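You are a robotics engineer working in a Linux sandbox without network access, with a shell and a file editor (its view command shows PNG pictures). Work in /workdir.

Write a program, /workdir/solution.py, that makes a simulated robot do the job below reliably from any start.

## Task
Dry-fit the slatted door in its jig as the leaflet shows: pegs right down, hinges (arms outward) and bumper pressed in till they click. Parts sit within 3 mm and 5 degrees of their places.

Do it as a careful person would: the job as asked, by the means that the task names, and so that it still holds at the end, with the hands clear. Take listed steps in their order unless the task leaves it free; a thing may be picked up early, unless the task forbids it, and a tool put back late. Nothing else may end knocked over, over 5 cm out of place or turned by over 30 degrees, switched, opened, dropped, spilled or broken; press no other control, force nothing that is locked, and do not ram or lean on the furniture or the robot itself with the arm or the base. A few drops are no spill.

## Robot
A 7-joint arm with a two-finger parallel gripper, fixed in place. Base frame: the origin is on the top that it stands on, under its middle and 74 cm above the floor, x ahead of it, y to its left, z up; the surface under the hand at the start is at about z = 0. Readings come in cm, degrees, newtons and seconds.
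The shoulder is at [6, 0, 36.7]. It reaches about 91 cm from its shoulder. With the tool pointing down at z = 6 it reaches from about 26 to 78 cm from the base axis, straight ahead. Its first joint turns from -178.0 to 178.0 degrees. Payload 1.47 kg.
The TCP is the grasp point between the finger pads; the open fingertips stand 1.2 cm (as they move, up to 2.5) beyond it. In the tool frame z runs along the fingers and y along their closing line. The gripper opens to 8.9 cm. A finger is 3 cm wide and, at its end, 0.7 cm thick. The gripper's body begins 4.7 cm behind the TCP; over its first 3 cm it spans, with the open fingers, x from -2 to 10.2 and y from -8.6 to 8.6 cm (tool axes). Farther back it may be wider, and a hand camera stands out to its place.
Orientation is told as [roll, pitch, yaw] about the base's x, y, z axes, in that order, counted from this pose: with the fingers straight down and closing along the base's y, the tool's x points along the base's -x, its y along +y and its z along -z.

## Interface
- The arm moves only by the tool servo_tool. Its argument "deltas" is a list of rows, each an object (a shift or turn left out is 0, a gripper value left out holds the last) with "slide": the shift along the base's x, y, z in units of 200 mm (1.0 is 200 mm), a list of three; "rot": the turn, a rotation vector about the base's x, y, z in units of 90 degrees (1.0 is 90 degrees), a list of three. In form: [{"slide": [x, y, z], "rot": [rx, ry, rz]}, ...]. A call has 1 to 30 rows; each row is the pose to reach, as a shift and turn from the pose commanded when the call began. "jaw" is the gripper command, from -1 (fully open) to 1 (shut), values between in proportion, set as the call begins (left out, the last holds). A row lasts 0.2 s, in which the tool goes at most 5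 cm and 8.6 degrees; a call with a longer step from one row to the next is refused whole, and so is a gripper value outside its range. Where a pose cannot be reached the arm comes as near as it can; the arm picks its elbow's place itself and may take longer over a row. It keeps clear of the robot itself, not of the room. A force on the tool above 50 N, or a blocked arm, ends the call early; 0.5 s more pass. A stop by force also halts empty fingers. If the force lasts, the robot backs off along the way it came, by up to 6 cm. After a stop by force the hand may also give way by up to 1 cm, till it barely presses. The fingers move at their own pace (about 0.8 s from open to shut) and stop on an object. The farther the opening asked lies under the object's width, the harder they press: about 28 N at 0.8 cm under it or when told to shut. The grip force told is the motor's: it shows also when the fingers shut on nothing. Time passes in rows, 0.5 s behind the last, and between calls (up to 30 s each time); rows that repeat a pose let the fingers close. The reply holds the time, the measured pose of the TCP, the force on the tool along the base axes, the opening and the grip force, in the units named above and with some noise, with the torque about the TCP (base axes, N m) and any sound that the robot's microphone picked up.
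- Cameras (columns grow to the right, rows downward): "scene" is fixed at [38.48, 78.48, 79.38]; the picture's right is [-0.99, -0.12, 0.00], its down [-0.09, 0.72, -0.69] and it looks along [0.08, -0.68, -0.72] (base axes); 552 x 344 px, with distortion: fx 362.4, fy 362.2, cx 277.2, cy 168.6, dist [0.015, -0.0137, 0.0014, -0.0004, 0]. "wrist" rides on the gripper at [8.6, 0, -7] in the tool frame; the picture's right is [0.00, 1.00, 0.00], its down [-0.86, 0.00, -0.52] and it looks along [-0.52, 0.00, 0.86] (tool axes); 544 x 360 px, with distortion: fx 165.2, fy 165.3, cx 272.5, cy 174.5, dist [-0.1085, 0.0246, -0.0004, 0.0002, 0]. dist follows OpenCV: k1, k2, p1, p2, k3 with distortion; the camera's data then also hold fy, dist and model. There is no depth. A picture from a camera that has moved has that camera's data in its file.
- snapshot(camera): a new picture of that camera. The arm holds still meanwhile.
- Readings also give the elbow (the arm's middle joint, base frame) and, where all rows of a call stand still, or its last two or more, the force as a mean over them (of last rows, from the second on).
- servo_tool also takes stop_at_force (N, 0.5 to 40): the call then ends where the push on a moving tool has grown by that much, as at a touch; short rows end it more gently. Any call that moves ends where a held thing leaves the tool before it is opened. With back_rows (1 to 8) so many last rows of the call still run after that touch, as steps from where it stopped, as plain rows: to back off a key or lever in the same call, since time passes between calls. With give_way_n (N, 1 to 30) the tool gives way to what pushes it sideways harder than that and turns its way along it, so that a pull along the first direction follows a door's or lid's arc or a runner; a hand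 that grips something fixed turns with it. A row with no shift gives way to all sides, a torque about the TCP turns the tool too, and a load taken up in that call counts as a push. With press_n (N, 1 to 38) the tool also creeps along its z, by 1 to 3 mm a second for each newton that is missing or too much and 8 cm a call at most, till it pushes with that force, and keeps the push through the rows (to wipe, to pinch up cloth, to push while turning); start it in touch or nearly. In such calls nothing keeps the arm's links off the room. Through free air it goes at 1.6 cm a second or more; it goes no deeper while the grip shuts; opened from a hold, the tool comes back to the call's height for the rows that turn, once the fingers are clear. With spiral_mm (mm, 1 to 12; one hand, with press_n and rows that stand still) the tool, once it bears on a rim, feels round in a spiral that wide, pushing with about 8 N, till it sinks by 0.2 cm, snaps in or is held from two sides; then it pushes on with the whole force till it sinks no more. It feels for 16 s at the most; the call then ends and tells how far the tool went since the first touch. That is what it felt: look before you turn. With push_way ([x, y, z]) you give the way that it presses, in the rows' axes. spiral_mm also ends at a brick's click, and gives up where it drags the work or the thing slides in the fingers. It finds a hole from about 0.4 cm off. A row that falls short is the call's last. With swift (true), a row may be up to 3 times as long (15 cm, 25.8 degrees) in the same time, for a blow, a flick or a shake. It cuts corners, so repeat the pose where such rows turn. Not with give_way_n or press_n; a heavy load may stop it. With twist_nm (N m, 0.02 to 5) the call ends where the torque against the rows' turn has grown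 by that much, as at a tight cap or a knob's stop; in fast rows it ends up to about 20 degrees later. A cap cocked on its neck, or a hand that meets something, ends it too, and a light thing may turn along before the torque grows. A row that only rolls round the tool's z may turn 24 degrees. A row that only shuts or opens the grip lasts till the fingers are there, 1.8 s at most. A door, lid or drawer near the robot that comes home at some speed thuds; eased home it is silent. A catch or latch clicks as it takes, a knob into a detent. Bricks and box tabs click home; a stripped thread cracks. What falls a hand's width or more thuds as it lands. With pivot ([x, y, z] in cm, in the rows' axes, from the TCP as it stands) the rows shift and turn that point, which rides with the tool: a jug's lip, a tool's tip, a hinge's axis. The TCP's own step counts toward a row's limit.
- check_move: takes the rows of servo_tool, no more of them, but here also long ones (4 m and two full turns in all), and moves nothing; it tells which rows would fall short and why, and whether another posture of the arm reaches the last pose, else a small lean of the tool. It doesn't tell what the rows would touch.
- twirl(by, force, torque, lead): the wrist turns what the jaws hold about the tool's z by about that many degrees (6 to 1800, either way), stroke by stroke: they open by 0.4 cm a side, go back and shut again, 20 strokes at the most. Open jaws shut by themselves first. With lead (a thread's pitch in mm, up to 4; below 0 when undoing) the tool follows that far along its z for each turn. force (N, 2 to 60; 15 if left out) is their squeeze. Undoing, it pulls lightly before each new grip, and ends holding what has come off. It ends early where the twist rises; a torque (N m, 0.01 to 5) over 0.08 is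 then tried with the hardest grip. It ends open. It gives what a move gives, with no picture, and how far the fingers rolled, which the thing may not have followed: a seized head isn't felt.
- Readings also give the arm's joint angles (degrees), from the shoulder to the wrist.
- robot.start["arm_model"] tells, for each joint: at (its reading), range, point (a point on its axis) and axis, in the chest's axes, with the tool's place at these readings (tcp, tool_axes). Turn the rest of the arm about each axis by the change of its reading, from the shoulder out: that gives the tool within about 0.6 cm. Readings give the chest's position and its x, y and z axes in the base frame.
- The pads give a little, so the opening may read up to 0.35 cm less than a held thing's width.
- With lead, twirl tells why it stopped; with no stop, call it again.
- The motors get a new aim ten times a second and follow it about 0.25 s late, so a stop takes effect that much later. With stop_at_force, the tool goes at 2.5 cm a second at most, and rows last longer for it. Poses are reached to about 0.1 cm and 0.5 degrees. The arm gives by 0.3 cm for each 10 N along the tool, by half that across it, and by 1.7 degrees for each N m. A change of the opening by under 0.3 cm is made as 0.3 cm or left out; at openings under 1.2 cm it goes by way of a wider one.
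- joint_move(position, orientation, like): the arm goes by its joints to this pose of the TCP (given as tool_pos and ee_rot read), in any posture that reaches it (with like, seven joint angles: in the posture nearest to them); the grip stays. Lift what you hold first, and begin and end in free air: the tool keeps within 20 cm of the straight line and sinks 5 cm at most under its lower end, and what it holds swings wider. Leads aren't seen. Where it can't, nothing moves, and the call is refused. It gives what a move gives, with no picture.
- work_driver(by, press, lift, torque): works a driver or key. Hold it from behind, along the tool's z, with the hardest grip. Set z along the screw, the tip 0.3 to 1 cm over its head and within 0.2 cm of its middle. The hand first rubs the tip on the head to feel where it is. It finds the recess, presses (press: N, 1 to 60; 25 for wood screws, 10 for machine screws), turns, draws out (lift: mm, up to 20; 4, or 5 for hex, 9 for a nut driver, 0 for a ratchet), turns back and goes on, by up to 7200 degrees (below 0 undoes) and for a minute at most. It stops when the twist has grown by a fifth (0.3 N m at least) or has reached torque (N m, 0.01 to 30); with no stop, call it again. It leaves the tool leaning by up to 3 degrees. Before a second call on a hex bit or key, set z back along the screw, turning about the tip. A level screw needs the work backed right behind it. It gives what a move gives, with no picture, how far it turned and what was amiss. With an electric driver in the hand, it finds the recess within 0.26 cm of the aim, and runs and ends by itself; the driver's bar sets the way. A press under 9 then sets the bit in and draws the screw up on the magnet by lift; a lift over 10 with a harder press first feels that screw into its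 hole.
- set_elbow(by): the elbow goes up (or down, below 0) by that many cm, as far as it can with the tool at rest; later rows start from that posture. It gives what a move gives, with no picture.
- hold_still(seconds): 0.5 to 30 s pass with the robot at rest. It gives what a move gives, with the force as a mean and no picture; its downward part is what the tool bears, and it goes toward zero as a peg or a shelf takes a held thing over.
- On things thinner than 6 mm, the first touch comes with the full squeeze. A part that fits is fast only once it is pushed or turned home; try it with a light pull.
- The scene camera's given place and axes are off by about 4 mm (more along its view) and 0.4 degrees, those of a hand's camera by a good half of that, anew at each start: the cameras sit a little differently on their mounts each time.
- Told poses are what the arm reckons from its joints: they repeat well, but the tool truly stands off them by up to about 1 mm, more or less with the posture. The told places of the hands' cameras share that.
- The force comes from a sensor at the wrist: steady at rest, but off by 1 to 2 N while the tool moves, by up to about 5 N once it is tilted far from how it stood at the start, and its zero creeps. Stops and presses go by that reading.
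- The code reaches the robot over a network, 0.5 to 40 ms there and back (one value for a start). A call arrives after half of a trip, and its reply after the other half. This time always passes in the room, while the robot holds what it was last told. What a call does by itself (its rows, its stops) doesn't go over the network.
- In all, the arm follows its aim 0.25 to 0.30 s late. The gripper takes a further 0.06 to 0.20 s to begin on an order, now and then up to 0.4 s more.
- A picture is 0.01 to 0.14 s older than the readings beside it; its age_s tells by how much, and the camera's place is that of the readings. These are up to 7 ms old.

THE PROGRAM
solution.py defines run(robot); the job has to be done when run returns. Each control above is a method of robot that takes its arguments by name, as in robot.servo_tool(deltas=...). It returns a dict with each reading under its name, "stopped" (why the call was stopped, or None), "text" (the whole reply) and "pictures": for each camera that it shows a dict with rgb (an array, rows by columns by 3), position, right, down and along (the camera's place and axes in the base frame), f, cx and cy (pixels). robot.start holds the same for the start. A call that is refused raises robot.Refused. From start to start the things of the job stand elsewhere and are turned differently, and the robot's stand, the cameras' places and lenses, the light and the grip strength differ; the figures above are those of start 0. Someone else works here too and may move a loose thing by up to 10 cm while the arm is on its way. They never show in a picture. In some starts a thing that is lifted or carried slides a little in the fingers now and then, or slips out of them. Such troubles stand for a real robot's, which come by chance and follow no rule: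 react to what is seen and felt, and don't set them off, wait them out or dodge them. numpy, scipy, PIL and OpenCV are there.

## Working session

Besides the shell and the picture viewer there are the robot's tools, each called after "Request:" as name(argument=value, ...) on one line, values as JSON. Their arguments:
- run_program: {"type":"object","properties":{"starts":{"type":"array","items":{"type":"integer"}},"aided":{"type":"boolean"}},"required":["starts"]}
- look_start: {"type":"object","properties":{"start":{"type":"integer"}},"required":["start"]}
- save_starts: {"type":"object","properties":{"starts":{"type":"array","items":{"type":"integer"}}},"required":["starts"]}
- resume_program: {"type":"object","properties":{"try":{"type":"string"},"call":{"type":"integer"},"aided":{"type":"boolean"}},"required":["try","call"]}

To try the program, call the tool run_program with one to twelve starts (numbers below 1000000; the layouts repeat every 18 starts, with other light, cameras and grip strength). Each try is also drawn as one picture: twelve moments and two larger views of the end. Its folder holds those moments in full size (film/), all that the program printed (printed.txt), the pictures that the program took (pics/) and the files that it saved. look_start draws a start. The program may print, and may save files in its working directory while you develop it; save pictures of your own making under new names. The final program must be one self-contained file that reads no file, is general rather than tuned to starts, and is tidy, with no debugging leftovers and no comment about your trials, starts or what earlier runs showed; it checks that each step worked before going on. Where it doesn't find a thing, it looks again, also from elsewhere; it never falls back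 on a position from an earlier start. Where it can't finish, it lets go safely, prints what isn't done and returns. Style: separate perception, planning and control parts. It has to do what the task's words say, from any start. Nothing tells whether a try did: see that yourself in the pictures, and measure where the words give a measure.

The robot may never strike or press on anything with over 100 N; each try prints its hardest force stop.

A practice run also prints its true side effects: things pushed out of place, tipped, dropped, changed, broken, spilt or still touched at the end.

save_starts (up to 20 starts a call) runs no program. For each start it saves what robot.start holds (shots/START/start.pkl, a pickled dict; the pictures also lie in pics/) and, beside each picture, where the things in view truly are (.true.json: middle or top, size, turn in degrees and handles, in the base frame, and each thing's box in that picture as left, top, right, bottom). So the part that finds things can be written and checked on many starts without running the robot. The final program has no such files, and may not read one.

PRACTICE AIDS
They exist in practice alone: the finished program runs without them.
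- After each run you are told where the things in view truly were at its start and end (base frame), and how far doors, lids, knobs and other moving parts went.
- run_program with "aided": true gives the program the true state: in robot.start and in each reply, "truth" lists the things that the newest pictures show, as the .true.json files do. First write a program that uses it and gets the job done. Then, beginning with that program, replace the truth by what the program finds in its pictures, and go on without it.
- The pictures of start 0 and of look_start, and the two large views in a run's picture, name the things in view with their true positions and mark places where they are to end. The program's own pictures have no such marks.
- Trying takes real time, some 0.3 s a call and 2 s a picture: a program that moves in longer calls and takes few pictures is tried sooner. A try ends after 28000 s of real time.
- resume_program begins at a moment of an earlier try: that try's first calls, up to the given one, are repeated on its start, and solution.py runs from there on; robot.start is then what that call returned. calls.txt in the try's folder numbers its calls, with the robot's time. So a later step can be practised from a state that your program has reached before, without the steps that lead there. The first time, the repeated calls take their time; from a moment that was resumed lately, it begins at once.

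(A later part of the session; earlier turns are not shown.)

```bash
cd /workdir; cat src/65_scout.py src/25_search.py
```

```text
# ======================================================================================
# Control: going about and looking
# ======================================================================================

# Places in the jig's frame to look at, and from how high, for each side of the bench.
STATIONS = {FRAME_SIDE: [(-24, 3, 22), (-28, -3, 22), (-40, 3, 22), (-42, -3, 22)],
            SLAT_SIDE: [(28, 6, 20), (32, 4, 20), (22, -10, 16), (22, -14, 16), (36, -14, 16), (36, -10, 16)],
            JIG_TOP: [(0, 8, 20), (0, -10, 20), (0, -2, 22)]}


class Scout:
    """Takes the hand about, and keeps the bench up to date with what its camera shows.
    blanks are the sightings that a close look has not borne out."""

    def __init__(self, arm, bench, planner):
        self.arm, self.bench, self.planner = arm, bench, planner
        self.blanks = []

    def travel(self, goal, part=None):
        """Takes the tool to the goal, clear of everything; part is in the hand."""
        arm, joints = self.arm, self.planner.kinematics.posture(goal)
        if joints is None:
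            raise Setback("a pose is out of reach")
        held, grip = part and inverse(arm.aim) @ part.pose, arm.opening
        elbow = self.planner.kinematics.chain(joints)[1][3, 2]
        twisting = max(lean(-end[:3, 2]) for end in (arm.aim, goal)) > 35 and gap(arm.aim, goal)[1] > 25
        for attempt in range(3):
            if twisting or attempt:
                self._swing(goal if attempt < 2 else None, joints)
            if part:
                part.pose = arm.aim @ held
            path = self.planner.path(arm.joints, arm.aim, goal, joints, arm.opening, part)
            arrived = arm.opening > grip - 0.6 and arm.follow(path, 2.5 if part else 3.5)
            if part and (arm.opening < grip - 0.6 or "left the tool" in str(arm.stopped)):
                raise Setback(f"the {part.kind.name} slipped out")
            if arrived and arm.elbow < elbow - 5:
                arm.raise_elbow()
                log('elbow', arm.joints.round(), joints.round(), arm.elbow, elbow)  #dev
            if arrived and (part or arm.elbow > elbow - 15 and np.abs(arm.joints - joints)[4:].max() < 90):
                return
            log('travel trouble', arrived, arm.stopped, arm.joints.round(), joints.round())  #dev
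        raise Setback("the arm did not get there")

    def _swing(self, goal=None, posture=None):
        """Rises, and goes by the joints to high over the goal, near its posture, or else to over the jig."""
        arm, kinematics, grip = self.arm, self.planner.kinematics, self.arm.opening
        arm.follow(self.planner.ascent(arm.aim, 24))
        if arm.opening < grip - 0.6:
            return
        middle = self.bench.at(0, -6, 32)
        home = tool_pose(middle, heading(-kinematics.outward(middle)))
        ends = [(home, kinematics.posture(home))]
        if goal is not None:
            above = self.planner.ascent(goal, 22)[-1]
            ends = [(above, kinematics.solve(above, posture)), (above, kinematics.posture(above)), *ends]
        for end, joints in ends:
            if joints is not None and kinematics.slack(joints) > -8 and arm.repose(end, joints):
                return
            log('no swing', joints, arm.stopped)  #dev

    def view(self):
        view = self.arm.view()
        register(view, self.bench.landmarks, self.bench.bodies)
        return view

    def look(self, point, height, earlier=(), take=None):
        """A new view of a point, unlike the earlier ones, in a list; empty if there is no way to it."""
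        tool = self.planner.lookout(point, height, self.arm.aim, earlier)
        if tool is None:
            return []
        if self.arm.opening < 8:
            self.arm.grip(FULLY_OPEN)
        self.travel(tool)
        return [(take or self.view)()]

    def tour(self, side, take=None):
        views = []
        for x, y, height in STATIONS[side]:
            views += self.look(self.bench.at(x, y, 2), height, views[-1:], take)
        return views

    def find_jig(self):
        """Finds the jig in the scene camera's picture; if the arm is in the way, it moves aside."""
        arm = self.arm
        arm.line(raised(arm.aim, max(0, 36 - arm.aim[2, 3])))
        for swing in (0, 35, -70):
            arm.line(turn(Z, swing) @ arm.aim)
            view = arm.view("scene")
            jig = find_fixture(JIG, [view], np.eye(4), (-20, 85, -75, 75), np.arange(0, 360, 4), 0.8)
            log('jig in scene', jig and ps(jig.pose), jig and '%.2f %.2f' % (support(jig, [view]), colour_match(jig, [view])))  #dev
            if jig and support(jig, [view]) > 0.35 and colour_match(jig, [view]) > 0.4:
                self.bench.jig, self.bench.origin = jig, jig.pose
                return
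        raise Setback("the jig is not to be seen")

    def survey(self):
        """Finds the jig, the boards and the parts, and how the hand's camera sits and tints."""
        bench, mount, views, sightings = self.bench, self.arm.mounts["wrist"], [], []
        self.find_jig()
        self._swing()
        for _ in range(3):
            views += self.look(bench.at(0, 0, 2), 22, views, self.arm.view)
        for view in views:
            jig = find_fixture(JIG, [view], bench.jig.pose, (-6, 6, -6, 6), np.arange(-4, 5))
            if jig:
                fit(jig, [view], spread(1, 0.5, 0.6, 2), (5, 3, 2))
                log('jig seen', ps(jig.pose), '%.2f %.2f' % (support(jig, [view]), colour_match(jig, [view])))  #dev
                if support(jig, [view]) > 0.35:
                    sightings.append((view, bench.jig, measure_edges(view, jig, [], 2)))
        if len(sightings) < 2:
            raise Setback("the jig is not where it seemed")
        calibrate(mount, [bench.jig], sightings, (60, 30, 10, 5, 3, 1, 1))
        pad = apply(bench.jig.pose, patch(-6, 6, -10, 10, 2.6))
        mount.grey = np.median(np.concatenate([tint(colours_at(view, pad[view.sees(pad)])) for view in views]), axis=0)
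        toured = self._tour_boards()
        for reach in (4, 2):
            sightings = [(view, body, measure_edges(view, body, bench.bodies, reach))
                         for view in sum(toured.values(), views) for body in bench.landmarks]
            calibrate(mount, bench.landmarks, sightings, (2, 1, 0.7))
        bench.origin = bench.jig.pose
        self._find_parts(toured)

    def review(self):
        """Looks the jig over, in case it has been shifted. Returns the views."""
        views = self.tour(JIG_TOP, self.arm.view)
        self.bench.follow_jig(views)
        return views

    def survey_again(self):
        """Forgets all that is loose and finds it afresh."""
        self.review()
        self._find_parts(self._tour_boards())

    def _tour_boards(self):
        """Goes over both sides of the jig, forgets the loose parts and finds the boards. Returns each side's views."""
        toured = {side: self.tour(side, self.arm.view) for side in (SLAT_SIDE, FRAME_SIDE)}
        self.bench.parts = [part for part in self.bench.parts if part.seat]
        for shape, side in ((SLAT_BOARD, SLAT_SIDE), (FRAME_BOARD, FRAME_SIDE)):
            self.find_board(shape, toured[side])
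        return toured

    def find_board(self, shape, views):
        bench, x = self.bench, 30 if shape is SLAT_BOARD else -32
        board = find_fixture(shape, views, bench.origin, (x - 11, x + 11, -11, 11), np.arange(-12, 13, 2),
                             others=[bench.jig, *bench.parts])
        bench.boards = [each for each in (*bench.boards, board) if each and (each is board or each.shape is not shape)]

    def _find_parts(self, toured):
        """The stiles and rails hide most of their board's edges, so it is found afresh once they are known."""
        bench = self.bench
        for view in sum(toured.values(), []):
            register(view, bench.landmarks, bench.bodies)
        for kind in (HINGE_STILES, BUMPER_STILES, RAILS):
            self._take_stock(kind, toured[FRAME_SIDE], FRAME_SIDE)
        self.find_board(FRAME_BOARD, toured[FRAME_SIDE])
        for kind in KINDS:
            self._take_stock(kind, toured[kind.home], kind.home)
        report(self)  #dev

    def _take_stock(self, kind, views, limits, spare=5):
        """Adds the missing parts of a kind that the views show plainly; returns the doubtful sightings."""
        bench = self.bench
        bench.adopt(bench.in_sockets(kind, views), views)
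        if not bench.missing(kind):
            return []
        found = bench.candidates(kind, views, limits, spare + bench.missing(kind))
        log('stock', kind.name, brief(bench, found))  #dev
        sure = bench.adopt(found, views, 1.25 if kind.is_small else 1)
        return [part for part in found if part not in sure and part.score > 0.25 * kind.trust]

    def inspect(self, kind, point, *reaches):
        """Looks closely for a part of the kind, within growing reaches of a point; adds and returns it, or None."""
        bench, views = self.bench, []
        for _ in range(3 if kind.is_small else 2):
            views += self.look(point, 13 if kind.is_small else 20, views)
        for reach in reaches if views else ():
            found = bench.best_near(kind, views, point, reach)
            if kind.is_small and found and found[0].is_vague and found[0].score < kind.trust:
                found = bench.best_near(kind, views, found[0].middle, 3.5)
            log('inspect', kind.name, brief(bench, found[:3]))  #dev
            snap(kind.name, views, found[:1], bench)  #dev
            for part in bench.adopt(found[:1], views):
                if kind.is_small and lean(part.pose[:3, 2]) > 25:
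                    bench.adopt_neighbours(part, views)
                return part
        return None

    def find_again(self, part):
        """Forgets where the part was and looks for it around there. Returns it afresh, or None."""
        self.bench.parts.remove(part)
        point = np.minimum(part.middle, (np.inf, np.inf, 5))
        return self.inspect(part.kind, point, *(3.5, 14)[not part.kind.is_small:])

    def search(self, kind):
        """Goes over the whole bench, the kind's own side first, till it has found one more of the kind."""
        def promise(part):
            return part.score / 2 ** sum(blank.kind is kind and np.linalg.norm(blank.middle - part.middle) < 4
                                         for blank in self.blanks)

        for side in sorted(STATIONS, key=lambda side: (side != kind.home, side != JIG_TOP)):
            missing = self.bench.missing(kind)
            doubtful = self._take_stock(kind, self.tour(side), side, 12)
            if self.bench.missing(kind) < missing:
                return
            for _ in doubtful[:4]:
                part = max(doubtful, key=promise)
                doubtful.remove(part)
                if self.inspect(kind, part.middle, 3 + 0.3 * kind.shape.radius):
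                    return
                self.blanks.append(part)
        raise Setback(f"no {kind.name} is to be seen")


# ======================================================================================
# Perception: searching a stretch of the bench for a shape
# ======================================================================================

UPRIGHT = np.eye(4)
FLAT = spread(1.5, 0.02, 0.03, 4)

# Log ratios red/green and blue/green against neutral grey, and their tolerance.
COLOURS = {"grey": (-0.01, 0.0, 0.07), "fibre": (0.17, -0.24, 0.09), "red": (0.62, -0.07, 0.25),
           "oak": (0.17, -0.28, 0.11), "walnut": (0.27, -0.19, 0.1), "green": (-0.14, -0.09, 0.07),
           "beech": (0.37, -0.52, 0.15), "steel": (0.04, -0.06, 0.11), "black": (0.01, -0.02, 0.15)}


def tint(rgb):
    return np.log((rgb[..., ::2] + 4) / (rgb[..., 1:2] + 4))


def likeness(view, rgb, colour):
    """How well these pixels match a colour, from 0 to 1."""
    *wanted, tolerance = COLOURS[colour]
    match = np.exp(-0.5 * ((tint(rgb) - view.mount.grey - wanted) ** 2).sum(-1) / tolerance ** 2)
    if colour == "black":
        match = match / (1 + (rgb.mean(-1) / max(70, 0.75 * view.brightness)) ** 6)
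    return match


def colours_at(view, points):
    return cv2.remap(view.smooth, view.pixels(points)[None].astype(np.float32), None, cv2.INTER_LINEAR)[0]


def colour_match(body, views, others=()):
    """How well the body's faces show their colours in the views, from 0 to 1."""
    shares = []
    for colour, points in body.shape.paint:
        points, found = apply(body.pose, points), []
        for view in views:
            seen = view.sees(points, [other for other in others if other is not body])
            if seen.any():
                found.append(likeness(view, colours_at(view, points[seen]), colour))
        if found:
            shares.append(np.concatenate(found).mean())
    return float(np.mean(shares)) if shares else 0.0


def stands_out(body, views, others=()):
    """How well colour alone tells the pixels inside a round body's outline from those around it, from 0 to 1."""
    shares, middle = [], apply(body.pose, body.shape.middle)
    for view in views:
        inside, window = np.zeros((2, *view.rgb.shape[:2]), np.uint8)
        for cylinder in body.shape.rounds:
            points = apply(body.pose, Solid(rounds=[cylinder]).skin(0.2))
            points = points[view.sees(points + 0.1 * unit(view.eye - points), others)]
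            if len(points):
                hull = cv2.convexHull(np.round(16 * view.pixels(points)).astype(np.int32))
                cv2.fillConvexPoly(inside, hull, 1, shift=4)
        size = 1.3 * body.shape.radius * view.focal[0] / np.linalg.norm(middle - view.eye)
        cv2.circle(window, np.round(view.pixels(middle)).astype(int).tolist(), int(size), 1, -1)
        window = window * view.clear() > 0
        rgb, labels = view.smooth[window], inside[window].astype(float)
        if 20 < labels.sum() < len(labels) - 20:
            looks = np.c_[np.log(rgb.mean(1) + 8), 3 * tint(rgb)]
            guesses = labels[cKDTree(looks).query(looks, 16)[1][:, 1:]].mean(1)
            shares.append(1 - np.mean((guesses - labels) ** 2) / labels.var())
    return max(0.0, float(np.mean(shares))) if shares else 0.0


def bare_table(spots):
    return np.zeros(spots.shape[:-1])


class Chart:
    """What the views show of a level stretch of the bench besides the known things, as maps at any height."""

    def __init__(self, views, masks, origin, limits, cell, margin):
        self.views, self.masks, self.origin, self.cell = views, masks, origin, cell
        self.border = int(margin / cell) + 2
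        self.xs, self.ys = (np.arange(a - self.border * cell, b + self.border * cell, cell)
                            for a, b in np.reshape(limits, (2, 2)))
        self.layer = max(0.4, 1.5 * cell)
        self._maps = {}

    def _flattened(self, level):
        """Each view as seen from above at a level, with its pixels per cell and its weights."""
        grid = apply(self.origin, np.stack(np.broadcast_arrays(self.xs, self.ys[:, None], level * self.layer), -1))
        for view, mask in zip(self.views, self.masks):
            pixels = view.pixels(grid).astype(np.float32)
            clear = cv2.remap(mask, pixels, None, cv2.INTER_NEAREST) > 0
            rates = [np.linalg.norm(np.gradient(pixels, axis=k), axis=-1) for k in (0, 1)]
            rate = np.sqrt(rates[0] * rates[1]) + 1e-6
            if clear.any():
                blur = max(0.1, 0.4 * float(np.percentile(rate[clear], 70)) - 0.4)
                rgb = cv2.remap(cv2.GaussianBlur(view.smooth, (0, 0), blur), pixels, None, cv2.INTER_LINEAR,
                                borderMode=cv2.BORDER_REPLICATE)
                yield view, rgb, np.minimum(rate, 1), clear * rate

    def _blend(self, level, measure):
        """The views' mean, which counts for less where only one of them shows the place."""
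        flat = list(self._flattened(level))
        weights = [weight for *_, weight in flat] + [np.full((len(self.ys), len(self.xs)), 1e-3)]
        total = np.sum(weights, axis=0) + 0.6 * np.max(weights, axis=0)
        return sum(measure(view, rgb, rate) * weight for view, rgb, rate, weight in flat) / total

    @staticmethod
    def _edge_field(_, rgb, rate):
        dx, dy = (cv2.Sobel(rgb, -1, i, 1 - i, scale=1 / 8) for i in (1, 0))
        light = cv2.GaussianBlur(rgb.mean(2), (0, 0), 2) + 40
        field = ((dx + 1j * dy) ** 2).mean(2) / (light * rate) ** 2
        return field / (np.abs(field) + 0.03 ** 2)

    def map(self, level, what):
        """The map of a colour, or of edges that run in one of twelve directions."""
        if (level, what) not in self._maps:
            if what in COLOURS:
                values = self._blend(level, lambda view, rgb, rate: likeness(view, rgb, what))
            elif what == "edges":
                values = self._blend(level, self._edge_field)
            else:
                values = np.maximum(-(self.map(level, "edges") * np.exp(-2j * np.pi * what / 12)).real, 0)
            self._maps[level, what] = values.astype(np.complex64 if what == "edges" else np.float32)
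        return self._maps[level, what]

    def _mean_at(self, points, kinds, window):
        """For each place in the window, the mean of the maps at these points around it."""
        left, top, width, height = window
        spots = np.round(points / (self.cell, self.cell, self.layer)).astype(int) + (left, top, 0)
        spots = {(*spot, kind) for spot, kind in zip(spots.tolist(), kinds)}
        total = np.zeros((height, width), np.float32)
        for i, j, level, kind in spots:
            total += self.map(level, kind)[j:j + height, i:i + width]
        return total / max(len(spots), 1)

    def _floors(self, ground, slack):
        """The heights to lie on, each with its window and the places in it that are near that height."""
        inner = slice(self.border, -self.border)
        heights = ground(np.stack(np.meshgrid(self.xs[inner], self.ys[inner]), -1))
        for height in np.unique(heights):
            places = cv2.dilate((heights == height).astype(np.uint8), np.ones((2 * int(slack / self.cell) + 1,) * 2))
            left, top, across, down = cv2.boundingRect(places)
            window = left + self.border, top + self.border, across, down
            yield height, window, places[top:top + down, left:left + across]

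    def search(self, shape, rests, spins, count, apart, ground=bare_table, overhang=0.3):
        """The best poses of the shape, lying on the ground in one of the rests, spun by one of the angles.
        Its middle may be off the ground that bears it by the share overhang of its radius."""
        found = []
        for (height, window, places), rest in itertools.product(self._floors(ground, overhang * shape.radius), rests):
            points, along, _, telling = shape.edges(apply(inverse(rest), (0, 0, 1e3)))
            along = along @ rest[:3, :3].T
            chosen = np.flatnonzero((np.abs(along[:, 2]) < 0.8) & (telling > 0))[::max(1, len(points) // 200)]
            points, headings = points[chosen], heading(along[chosen].T)
            group = lengthwise(headings, 1)
            for spin in spins[:1] if shape.is_round and abs(rest[2, 2]) > 0.9 else spins:
                pose = turn(Z, spin) @ raised(rest, height)
                ways = np.round((headings + spin) / 15).astype(int) % 12
                edges = [self._mean_at(apply(pose, points[some]), ways[some].tolist(), window)
                         for some in (group, ~group)]
                colours = [self._mean_at(apply(pose, spots), itertools.repeat(colour), window)
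                           for colour, spots in shape.paint]
                score = balanced(*edges) * (0.1 + np.mean(colours, axis=0)) * places
                peaks = np.argwhere((score == cv2.dilate(score, np.ones((7, 7), np.uint8))) & (score > 0.02))
                for j, i in peaks[np.argsort(-score[tuple(peaks.T)])[:count]]:
                    place = shift(self.xs[i + window[0]], self.ys[j + window[1]])
                    found.append((score[j, i], self.origin @ place @ pose))
        best = []
        for score, pose in sorted(found, key=lambda entry: -entry[0])[:200 * count]:
            if len(best) < count and all(apart(pose, other) for _, other in best):
                best.append((score, pose))
        return best


def find_fixture(shape, views, origin, limits, spins, cell=0.25, others=()):
    """The likeliest pose of a flat shape that stands on the table, as a body; None if there is no sign of it.
    The others may hide some of it."""
    chart = Chart(views, [view.clear(others) for view in views], origin, limits, cell, shape.radius)
    found = chart.search(shape, [UPRIGHT], spins, 8 if others else 4, lambda a, b: shape.apart(a, b) > 3 * cell)
    bodies = [Body(shape, pose) for _, pose in found]
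    for body in bodies:
        fit(body, views, FLAT, (5, 3, 2), others)
    return max(bodies, key=lambda body: support(body, views, others) * colour_match(body, views, others), default=None)


def gauge_peg(view, held):
    """The pose in the hand of a peg that hangs over a rail by its top end. It may sit off along the pads, and askew.
    The far rim of its shaded top shows by brightness, the near rim of its foot by being redder than oak."""
    def colours(end, radius):
        rims = offsets[:, None, None] * X + end * (PEG.high[2] * Z - np.sign(held[0, 0]) * radius * arc)
        return colours_at(view, apply(view.hand.pose @ held, rims.reshape(-1, 3))).reshape(*rims.shape).mean(1)

    def likeliest(steps, scale):
        peaks = (steps >= np.roll(steps, 1)) & (steps >= np.roll(steps, -1))
        return offsets[np.argmax(peaks * steps / scale)]

    offsets, angles = np.arange(-1.5, 1.51, 0.02), np.radians(np.arange(-45, 46, 15))
    arc = np.c_[np.cos(angles), np.sin(angles), 0 * angles]
    redness = np.array([1, 0, -np.exp(np.subtract(*(view.mount.grey + COLOURS["oak"][:2])))])
    for _ in range(2):
        inside, outside = colours(1, 0.25).mean(1), colours(1, 0.45).mean(1)
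        top = likeliest(outside - inside, (inside + outside + 20) * (0.25 + offsets ** 2))
        foot = likeliest((colours(-1, 0.1) - colours(-1, 0.5)) @ redness, 2 + (offsets - top) ** 2)
        held = held @ shift((top + foot) / 2) @ turn(Y, np.degrees(np.arctan2(top - foot, 2 * PEG.high[2])))
    return held
```

```bash
cd /workdir; cat src/48_grasps.py src/50_plan.py
```

```text
class Grasp:
    """A way to take a part: the tool comes to entry (in the part's frame) with that opening,
    and once it has shut to width the part stands at held (in the tool's frame)."""

    def __init__(self, entry, opening, held, width, cost):
        self.entry, self.opening, self.held, self.width, self.cost = entry, opening, held, width, cost

    def is_like(self, other):
        _, closing, way = (self.entry[:3, :3] * other.entry[:3, :3]).sum(0)
        return min(abs(closing), way) > 0.97 and gap(self.entry, other.entry)[0] < 1.5


def grasps_of(shape, closings, spots, pitches, depths, asides=(0,), rolls=(0,), spare=0.65):
    """Grasps whose fingertips go a depth past a spot, pitched about the closing line from the part's top
    (from its -x side, if they close on its ends) and set aside along their width.
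    With a roll the fingers come askew about the part's z axis and turn the part as they shut."""
    skin, grasps = shape.skin(0.7 * shape.step), []

    def between(tips, margin):
        local = apply(inverse(tips), skin)
        return local[(np.abs(local[:, 0]) < 1.5 + margin) & (local[:, 2] < margin)]

    def tool_at(tips, points, width):
        return tips @ shift(0, (points[:, 1].min() + points[:, 1].max()) / 2, -finger_reach(width))

    for closing, spot, pitch, depth, aside in itertools.product(closings, spots, pitches, depths, asides):
        way = apply(turn(closing, pitch), X if closing[2] else -Z)
        tips = frame(np.cross(closing, way), way, spot) @ shift(aside, 0, depth)
        sure, maybe = between(tips, -0.1), between(tips, 0.15)
        if len(sure) < 4 or np.ptp(maybe[:, 1]) - np.ptp(sure[:, 1]) > 0.1 or sure[:, 2].min() < -5:
            continue
        width = np.ptp(sure[:, 1])
        faces = [sure[np.abs(sure[:, 1] - side) < 0.05] for side in (sure[:, 1].min(), sure[:, 1].max())]
        bearing = min(np.ptp(face[:, ::2], axis=0).sum() for face in faces)
        cost = (2 / (0.2 + bearing) + 0.1 * np.linalg.norm((spot - shape.middle)[:2]) + 0.2 * abs(aside)
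                + 0.025 * min(abs(pitch), 30) + (spare < 0.4))
        for roll, flip in itertools.product(rolls, (np.eye(4), HALF_TURN)):
            askew = shift(*spot) @ turn(Z, roll) @ inverse(shift(*spot)) @ tips
            swept = between(askew, 0.15)
            grasps.append(Grasp(tool_at(askew, swept, width) @ flip, np.ptp(swept[:, 1]) + 2 * spare,
                                inverse(tool_at(tips, sure, width) @ flip), width, cost + 0.025 * abs(roll)))
    return grasps


def stile_grasps(shape):
    return grasps_of(shape, [X], [(0, y, 0.9) for y in either_way(0, 2.09, 4.18, 6.26)], either_way(0, 15), (0.95, 0.6))


def end_grasps(shape, places):
    """Slanting grasps toward a bar's ends, in which the pads' lower corners bite that far under its top."""
    spots = [(x, 0, shape.high[2]) for x in either_way(*places)]
    grasps = [grasp for pitch in np.radians((30, 45, 55)) for bite in (0.95, 0.7, 0.5)
              for grasp in grasps_of(shape, [Y], spots, either_way(np.degrees(pitch)),
                                     [(bite - 1.5 * np.sin(pitch)) / np.cos(pitch)], rolls=either_way(0, 15, 28, 33),
                                     spare=0.45)]
    return [grasp for grasp in grasps if grasp.opening < 7.4]


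BY_AN_END = {RAILS: end_grasps(RAIL, (3, 6, 8.5)), SLATS: end_grasps(SLAT, (1.5, 5))}
FROM_ABOVE = {
    HINGE_STILES: stile_grasps(HINGE_STILE),
    BUMPER_STILES: stile_grasps(BUMPER_STILE),
    RAILS: grasps_of(RAIL, [Y], [(x, 0, 0.9) for x in either_way(0, 2, 4)], either_way(0, 15), (0.95, 0.6)),
    SLATS: grasps_of(SLAT, [Y], [(x, 0, 0.58) for x in either_way(0, 2.5, 4.8)], either_way(0, 15), (0.85, 0.5),
                     spare=0.55),
    PEGS: grasps_of(PEG, [Y], [(0, 0, 1.8)], either_way(0, 10, 20), (1.4, 1.0)),
    HINGES: grasps_of(HINGE, [X, Y], [(-0.5, 0, 5.03)], either_way(0, 15, 25), (2.1,)),
    BUMPERS: (grasps_of(BUMPER, [Y], [(0, 0, 0.98)], either_way(0, 10), (0.72, 0.5))
              + grasps_of(BUMPER, [Y], [(0, 0, 0.98)], either_way(22), (0.6, 0.45), either_way(1))),
}
FROM_THE_SIDE = {
    SLATS: grasps_of(SLAT, [Z], [(x, 0, 0) for x in either_way(0, 2.5, 4.8)], either_way(75, 90, 105), (0, -0.4),
                     spare=0.9),
    PEGS: (grasps_of(PEG, [Y], [(0, 0, z) for z in (0, 0.8, 1.5)], either_way(30, 45, 60, 90),
                     (-0.9, -0.6, -0.3, 0, 0.25))
           + grasps_of(PEG, [Z], [(0, 0, 0)], [0], (0.25, 0), either_way(0, 1.0, 1.3))
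           + grasps_of(PEG, [Y], [(0, 0, z) for z in either_way(0, 1.5)], [90], (0.25,), spare=0.25)),
    HINGES: (grasps_of(HINGE, [X, Y], [(-0.45, 0, 3.6)], either_way(35, 45, 55, 65, 75, 90, 105),
                       (-0.75, -0.5, -0.25, 0.1, 0.5, 0.9), rolls=either_way(0, 12, 24), spare=0.5)
             + grasps_of(HINGE, [Z], [(0, 0, 0)], either_way(180, 168, 156, 144), (-0.45, -0.65), either_way(0, 0.8),
                         spare=0.5)),
    BUMPERS: (grasps_of(BUMPER, [Y], [(0, 0, 0.5)], either_way(26, 30), (0.18, 0.11, 0.04), either_way(0.8, 0.9))
              + grasps_of(BUMPER, [Y], [(0, 0, 0.5)], either_way(60, 75, 90, 105, 120, 135), (0.55, 0.35, 0.2),
                          either_way(0, 0.9, 1.4), spare=0.45)
              + grasps_of(BUMPER, [Y], [(0, 0, 0.5)], either_way(170, 180), (0.3, 0.05), either_way(0.9))
              + grasps_of(BUMPER, [Z], [(0, 0, 0)], [0], (0.55, 0.3), either_way(0, 0.6, 1.1))
              + grasps_of(BUMPER, [Y], [(0, 0, 0.5)], [90], (0.35,), either_way(0, 0.6, 1.3), spare=0.22)
              + grasps_of(BUMPER, [Z], [(0, 0, 0)], [0], (0.3, -0.2), either_way(0, 0.6, 1.3), spare=0.22)
              + grasps_of(BUMPER, [Z], [(0, 0, 0.5)], [0], (-0.35, -0.5))),
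}


def sagging(poses, first, last, is_clear):
    """A level way, lowered wherever there is room, but not under the heights of its ends."""
    heights = np.array([pose[2, 3] for pose in poses])
    spare = heights - np.linspace(first, last, len(poses))
    for k, pose in enumerate(poses):
        blocked = (drop for drop in np.arange(1, spare[k] + 1) if not is_clear(raised(pose, -drop)))
        spare[k] = next(blocked, spare[k] + 1) - 1
    steps = np.maximum(np.abs(np.subtract.outer(*[np.arange(len(poses))] * 2)) - 1, 0)
    return [raised(pose, -drop) for pose, drop in zip(poses, np.maximum((spare + 2 * steps).min(1), 0))]


class Move:
    """A planned pick and place: the part taken as standing at stance, and set down at target."""

    def __init__(self, part, grasp, stance, target, cost):
        self.part, self.grasp, self.stance, self.target, self.cost = part, grasp, stance, target, cost


class Planner:
    """Chooses where to look from, how to take a part, and which way to go.
    It shuns the grasps that have missed at a place, and the shoves that have left a part there."""

    def __init__(self, kinematics, bench):
        self.kinematics, self.bench = kinematics, bench
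        self.misses, self.shoves = [], []

    def posture(self, tool):
        """The joints for a pose of the tool, if it is within reach and the arm keeps off everything."""
        joints = self.kinematics.posture(tool)
        if joints is None or self.bench.jig is None:
            return joints
        places = self.kinematics.chain(joints)[1][2:6]
        links = np.concatenate([np.linspace(a, b, 6) for a, b in zip(places, places[1:])])
        return joints if self.bench.room(links, self.bench.bodies).min() > 7 else None

    def lookout(self, point, height, now, earlier=()):
        """A pose of the tool that shows the point from about that high, unlike the earlier views."""
        options = []
        for facing, ahead, aside in itertools.product(range(0, 360, 30), (-0.1, 0.15, 0.45), either_way(0, 0.45, 0.9)):
            spun = turn(Z, heading(self.bench.jig.pose[:3, 0]) + facing)
            ray = apply(spun, (ahead, aside, -1))
            cost = 3 * (ahead - 0.15) ** 2 + aside ** 2 + 0.25 * (1 + spun[:3, 0] @ now[:3, 0])
            for view in earlier:
                cost += 1.2 * np.exp(-(np.linalg.norm(unit(ray) - unit(point - view.eye)) / 0.4) ** 2)
                cost += 0.4 * max(0, -spun[:3, 0] @ view.tool[:3, 0]) ** 2
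            for more in (0, 3, 7):
                tool = shift(*(point - (height + more) * ray)) @ spun @ FINGERS_DOWN @ shift(*-WRIST_CAMERA)
                options.append((cost + 0.15 * more, tool))
        hand = hand_points(FULLY_OPEN)
        for _, tool in sorted(options, key=lambda option: option[0]):
            joints = self.posture(tool) if self.bench.room(apply(tool, hand)).min() > 1.5 else None
            if joints is not None and joints[3] < 171:
                return tool
        return None

    def ascent(self, end, height):
        """Poses from an end of a path up to a height. Near the robot they first lead away from its stand."""
        rise, out = max(0, height - end[2, 3]), self.kinematics.outward(end[:3, 3])
        aside = min(rise, 3) * (np.linalg.norm(out) < 30)
        clear = shift(*(aside * (unit(out) + Z))) @ end
        return [clear, raised(clear, rise - aside)]

    def path(self, joints, start, goal, goal_joints, opening, part=None):
        """Poses from start to goal: up, across as low as is safe, and down. part is in the hand."""
        def is_clear(*poses):
            swept = np.concatenate([apply(pose, points) for pose in poses])
            return swept[:, 2].min() > floor and self.bench.room(swept, [part]).min() > margin

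        points, margin, floor = hand_points(opening), 1.5, 9.5
        if part:
            points = np.r_[points, apply(inverse(start) @ part.pose, part.shape.cloud)]
            margin, floor = 1.0, 6.2 if any(map(self.bench.missing, KINDS)) else 3.0 if part.kind.is_small else 4.5
        lowest = min(start[2, 3], goal[2, 3])
        for height in lowest + np.array([0, 1, 2, 3, 4.5, 6, 8, 11, 15, 20]):
            up, down = self.ascent(start, height), self.ascent(goal, height)[::-1]
            across = [up[1], *self.kinematics.route(joints, up[1], down[0], goal_joints)]
            if is_clear(*across):
                break
        if part and part.kind.is_small:
            across = sagging(across, up[0][2, 3], down[1][2, 3], is_clear)
        return [up[0], *across, down[1], goal]

    def _tightness(self, tool, grasp, part, at, least=0.08):
        """What it costs to come in or go out with the open hand around the part; None where there is no room."""
        fingers = finger_points(round(grasp.opening, 1))
        body = apply(tool, np.r_[HAND_BODY, fingers[fingers[:, 2] < -1.5]])
        if body[:, 2].min() < 0.5 or not self.kinematics.spans(tool):
            return None
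        near = np.r_[finger_points(round(grasp.width, 1)), fingers, fingers - 1.5 * Z, fingers - 3.5 * Z]
        room = self.bench.room(apply(tool, near[near[:, 2] > -4]), [part]).min()
        if room < least:
            return None
        far = min(self.bench.room(body, [part]).min(), Body(part.shape, at).distance(body).min())
        joints = self.posture(tool) if far > 0.5 else None
        if joints is None or self.posture(backed(tool, 5)) is None:
            return None
        return 2 * max(0, 0.3 - room) + 0.5 * max(0, 1.2 - far) + 0.03 * max(0, 15 - self.kinematics.slack(joints))

    def stances(self, part):
        """The poses that the part may be taken to stand at, with their costs."""
        if not part.shape.is_round:
            return [(part.pose, 0)]
        axis = part.pose[:3, 2]
        if lean(axis) < 25 or lean(axis) > 155:
            axis = axis * np.sign(axis[2]) if len(part.shape.twins) > 1 else axis
            upright = frame(self.bench.jig.pose[:3, 0], axis, part.place)
            return [(upright @ turn(Z, spin), 0) for spin in (0, 90, 45, 135)]
        return [(frame(-Z, axis, part.place) @ twin @ turn(Z, roll), abs(roll) / 20)
                for twin in part.shape.twins for roll in either_way(0, 18, 36)]

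    def _ways_to_take(self, part, grasps):
        """The grasps with the part's stances, as (cost, grasp, stance); cheapest first."""
        failed = [grasp for grasp, place in self.misses if grasp in grasps and np.linalg.norm(place - part.place) < 2]
        ways = [(grasp.cost + cost + sum(map(grasp.is_like, failed)), grasp, stance)
                for grasp in grasps for stance, cost in self.stances(part)
                if lean(-(stance @ grasp.entry)[:3, 2]) < 70]
        return sorted(ways, key=lambda way: way[0])

    def move(self, part, grasps, targets, most_tilt=80, leads_on=None):
        """The cheapest way to bring the part to one of the targets (pose, cost), or None.
        leads_on tells, by a target's number, whether it is of any use."""
        def end(grasp, k):
            return targets[k][0] @ inverse(grasp.held)

        def can_turn_to(grasp, k):
            key = k, *grasp.held[:3, :3].round(2).flat
            if key not in reached:
                tool = end(grasp, k)
                reached[key] = apply(tool, HAND_BODY)[:, 2].min() > 0 and self.posture(tool) is not None
            return reached[key]

        best, tried, reached = None, 0, {}
        downward, useful = np.array([target[2, :3] for target, _ in targets]), np.ones(len(targets), bool)
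        for least, grasp, stance in self._ways_to_take(part, grasps):
            if tried > 24 or best and (least > best.cost or tried > 8):
                break
            tool = stance @ grasp.entry
            fitting = np.flatnonzero(useful & (-downward @ grasp.held[2, :3] > np.cos(np.radians(most_tilt))))
            taking = self._tightness(tool, grasp, part, stance) if len(fitting) else None
            if taking is None:
                continue
            ends = sorted((targets[k][1] + self._strain(end(grasp, k), tool), k) for k in fitting)
            for cost, k in itertools.islice(((cost, k) for cost, k in ends if can_turn_to(grasp, k)), 12):
                leaving = self._tightness(end(grasp, k), grasp, part, targets[k][0])
                if leaving is not None and leads_on:
                    useful[k] = leads_on(k)
                if leaving is not None and useful[k]:
                    tried += 1
                    cost += least + taking + leaving
                    if not best or cost < best.cost:
                        best = Move(part, grasp, stance, targets[k][0], cost)
                    break
        return best

    def _strain(self, tool, before):
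        """What a pose of the tool costs: fingers that point back at the robot, and turning on the way."""
        out = unit(self.kinematics.outward(tool[:3, 3]))
        return 0.5 * (np.linalg.norm(tool[:2, 2]) - tool[:3, 2] @ out) + gap(tool, before)[1] / 600

    def into_seat(self, part, seat):
        pose = seat.pose(self.bench.jig)
        if part.shape.is_round:
            targets = [(pose @ turn(Z, spin), 0.2 * (spin % 90 > 0)) for spin in range(0, 360, 45)]
        else:
            targets = [(pose @ twin, 0) for twin in part.shape.twins if twin[2, 2] > 0]
        return self.move(part, FROM_ABOVE[part.kind], targets)

    def prod(self, spot, now, part):
        """The tool's pose for pressing the shut fingertips straight down on a spot of the part."""
        for pitch, spin in itertools.product((0, 10, 20), (0, 90, -90, 180, 45, -45, 135, -135)):
            tool = tool_pose(spot, heading(np.cross(Z, now[:3, 1])) + 180 + spin) @ shift(z=-finger_reach(0))
            out = self.kinematics.outward(spot)
            tool = shift(*spot) @ turn(np.cross(Z, out), pitch) @ shift(*-spot) @ tool
            if self.bench.room(apply(tool, hand_points(0)), [part]).min() > 0.3 and self.posture(tool) is not None:
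                return tool
        return None

    def free_spots(self, part):
        """On each board the two open places that are handiest for the arm, with what it costs to go there."""
        chosen, disc = [], patch(-1, 1, -1, 1, 0, 0.25) * (part.shape.radius + 2.5)
        for board in self.bench.boards:
            spots = [spot for spot in apply(board.pose, patch(-7, 7, -9, 9, BOARD_TOP, 3.5))
                     if self.bench.room(spot + disc + Z, [part]).min() > 0.9]
            spots.sort(key=lambda spot: abs(np.linalg.norm(self.kinematics.outward(spot)) - 48)
                       + 0.2 * np.linalg.norm(spot - part.place))
            chosen += spots[:1] + [spot for spot in spots if np.linalg.norm(spot - spots[0]) > 8][:1]
        return [(spot, np.linalg.norm(spot - part.place) / 60) for spot in chosen]

    def stand_up(self, part, spots):
        """A move that stands a lying part on its foot at one of the spots."""
        targets = [(shift(*spot) @ turn(Z, spin) @ part.kind.rests[0], cost)
                   for spot, cost in spots for spin in range(0, 360, 30)]
        return spots and self.move(part, FROM_THE_SIDE[part.kind], targets, 66)

    def lay_out(self, part, spots):
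        """A move that lays a part at one of the spots, turned so that it can be stood up from there.
        A bumper that stands on its head is let go leaning so far that it tips onto its side."""
        @functools.lru_cache(maxsize=None)
        def can_stand_up(number):
            place, bed, _ = beds[number]
            for wobble in either_way(6):
                lies, part.pose = part.pose, place @ turn(Z, wobble) @ bed
                sequel, part.pose = self.stand_up(part, spots), lies
                if not sequel:
                    return False
            return True

        beds = [(shift(*spot) @ turn(Z, heading(self.kinematics.outward(spot)) + off), bed,
                 cost + abs(abs(off) - 90) / 400 + lean(bed[:3, 2]) / 40)
                for spot, cost in spots for bed in part.kind.beds
                for off in range(-180, 180, 15 if part.kind is BUMPERS else 45)]
        tipping = part.kind is BUMPERS and lean(part.pose[:3, 2]) > 150
        rolls = (UPRIGHT, HALF_TURN) if part.shape.is_round else (UPRIGHT,)
        targets = [(place @ (resting(BUMPER, turn(Y, 118)) if tipping else bed) @ roll, cost)
                   for place, bed, cost in beds for roll in rolls]
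        plan = functools.partial(self.move, part, FROM_THE_SIDE[part.kind], targets, 66 if tipping else 58)
        return beds and (plan(lambda k: can_stand_up(k // len(rolls))) or plan())

    def tip_over(self, part, spots):
        """A move that takes a slat which stands on edge, and lets go of it leaning so far that it falls flat."""
        targets = [(shift(*spot + 0.5 * Z) @ turn(Z, spin) @ resting(SLAT, turn(X, roll)), cost)
                   for spot, cost in spots for spin in range(0, 360, 30) for roll in either_way(48)]
        return spots and self.move(part, FROM_THE_SIDE[SLATS], targets, 50)

    def fetch(self, part, spots):
        """A move that lifts a bar off the table or its perch and lays it at one of the spots, the hand unturned."""
        grasps = FROM_ABOVE[part.kind] if part.is_perched else BY_AN_END.get(part.kind, [])
        for cost, grasp, stance in self._ways_to_take(part, grasps):
            tool = stance @ grasp.entry
            for spot, _ in spots if self._tightness(tool, grasp, part, stance) is not None else ():
                target = frame((tool @ grasp.held)[:3, 0], Z, spot) @ part.kind.rests[0]
                if self._tightness(target @ inverse(grasp.held), grasp, part, target) is not None:
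                    return Move(part, grasp, stance, target, cost)
        return None

    def _ways_to_shove(self, point, lengths):
        """The level ways from a point that keep off the table's edges, each with how often it has been in vain."""
        for facing, length in itertools.product(range(0, 360, 15), lengths):
            way = length * turn(Z, heading(self.bench.jig.pose[:3, 0]) + facing)[:3, 0]
            before, after = np.abs(apply(inverse(self.bench.origin), np.array([point, point + way]))[:, :2])
            if (after < np.maximum((52, 15), before + 0.1)).all():
                yield way, sum(np.linalg.norm(point - spot) < 1.5 and unit(way) @ unit(other) > 0.9
                               for spot, other in self.shoves)

    def _room_along(self, points, way, part):
        """The least room that the points have on a straight way, the part aside."""
        swept = points + np.linspace(0, 1, 2 + int(2 * np.linalg.norm(way)))[:, None, None] * way
        return self.bench.room(swept.reshape(-1, 3), [part]).min()

    def rake(self, part):
        """The tool's pose for setting the shut fingertips behind a part that is hemmed in,
        and the way to push it into the open; None if there is no such way."""
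        floor, pushes = apply(part.pose, part.shape.cloud)[:, 2].min(), []
        middle, tips = np.r_[part.middle[:2], floor + 0.4], finger_points(0)[finger_points(0)[:, 2] > -0.5]
        around = middle + patch(-1, 1, -1, 1, 0.4, 0.2) * (part.shape.radius + 1.5, part.shape.radius + 1.5, 1)
        for way, repeats in self._ways_to_shove(middle, (2, 3.5, 5.5, 8, 11, 15)):
            if self._room_along(middle[None], way, part) > 0.2:
                hemmed = np.mean(self.bench.room(around + way, [part]) < 0.3)
                far = abs(np.linalg.norm(self.kinematics.outward(middle + way)) - 48)
                pushes.append((10 * hemmed + 0.06 * np.linalg.norm(way) + 0.02 * far + 3 * repeats, way))
        for _, way in sorted(pushes, key=lambda push: push[0]):
            for up, spin, back, aside in itertools.product((-0.1, 0.1, 0.25), (90, 0), (1.7, 2.3, 2.9, 3.7),
                                                           (0, -0.35, 0.35, -0.7, 0.7)):
                tool = backed(frame(way, Z, middle) @ shift(-back, aside, up) @ turn(Z, spin) @ FINGERS_DOWN,
                              finger_reach(0))
                stroke, points = way + (back - 1.5) * unit(way), apply(tool, tips)
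                if part.distance(points).min() < 0.2 or self._room_along(points, stroke, part) < 0.05:
                    continue
                for tool in (tool, tool @ HALF_TURN):
                    if self._can_stroke(tool, stroke, part):
                        self.shoves.append((middle, way))
                        return tool, stroke
        return None

    def _can_stroke(self, tool, stroke, part):
        return (all(self.posture(end) is not None for end in (tool, backed(tool, 3), shift(*stroke) @ tool))
                and self._room_along(apply(tool, HAND_BODY), stroke, part) > 0.5)

    def drag(self, part):
        """The tool's pose for pressing the shut fingertips on a wooden part that is hemmed in or out of reach,
        and the way to draw it to where it can be taken, or at least toward there; None if there is no such way."""
        def remoteness(way):
            return max(0, abs(np.linalg.norm(self.kinematics.outward(part.middle + way)) - 48) - 17)

        def stays_up(way):
            spots = apply(inverse(self.bench.jig.pose), part.middle + np.array([way, way + 2.5 * unit(way)]))
            return part.is_on_table or self.bench.ground(spots[:, :2]).min() > 0

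        def frees(way):
            pose = shift(*way) @ part.pose
            return any(self._tightness(pose @ grasp.entry, grasp, part, pose, 0.3) is not None for grasp in grasps)

        def gains(way):
            return remoteness(way) < remoteness(0 * way) - 2

        grasps = FROM_ABOVE[part.kind] + (BY_AN_END.get(part.kind, []) if part.is_on_table else [])
        cloud = apply(part.pose, part.shape.cloud)
        cloud[:, 2] = np.maximum(cloud[:, 2], 0 if part.is_on_table else BOARD_TOP) + 0.75
        least = min(0.7, self.bench.room(cloud, [part]).min()) - 0.1
        ways = sorted(self._ways_to_shove(part.middle, (3, 6, 9, 12, 16)),
                      key=lambda entry: remoteness(entry[0]) + 0.2 * np.linalg.norm(entry[0]) + 6 * entry[1])
        for helps, (way, _) in itertools.product((frees, gains), ways):
            if stays_up(way) and helps(way) and self._room_along(cloud, way, part) > least:
                tool = next((tool for tool in self._presses(part) if self._can_stroke(tool, way, part)), None)
                if tool is not None:
                    self.shoves.append((part.middle, way))
                    return tool, way
        return None

    def _presses(self, part):
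        """Poses of the tool with the shut fingertips on a wooden part's top; the most upright first."""
        long = np.eye(3)[np.argmax(part.shape.high)]
        for pitch, along in itertools.product((0, 15, -15, 25, -25, 32, 40, 48), (0, 2.5, -2.5, 5, -5, 6.5, -6.5)):
            spot = apply(part.pose, part.shape.high[2] * Z + along * long)
            tool = tool_pose(spot, heading(-self.kinematics.outward(spot)), -pitch)
            yield tool @ shift(1.5 * np.sign(pitch), 0, -finger_reach(0))
```

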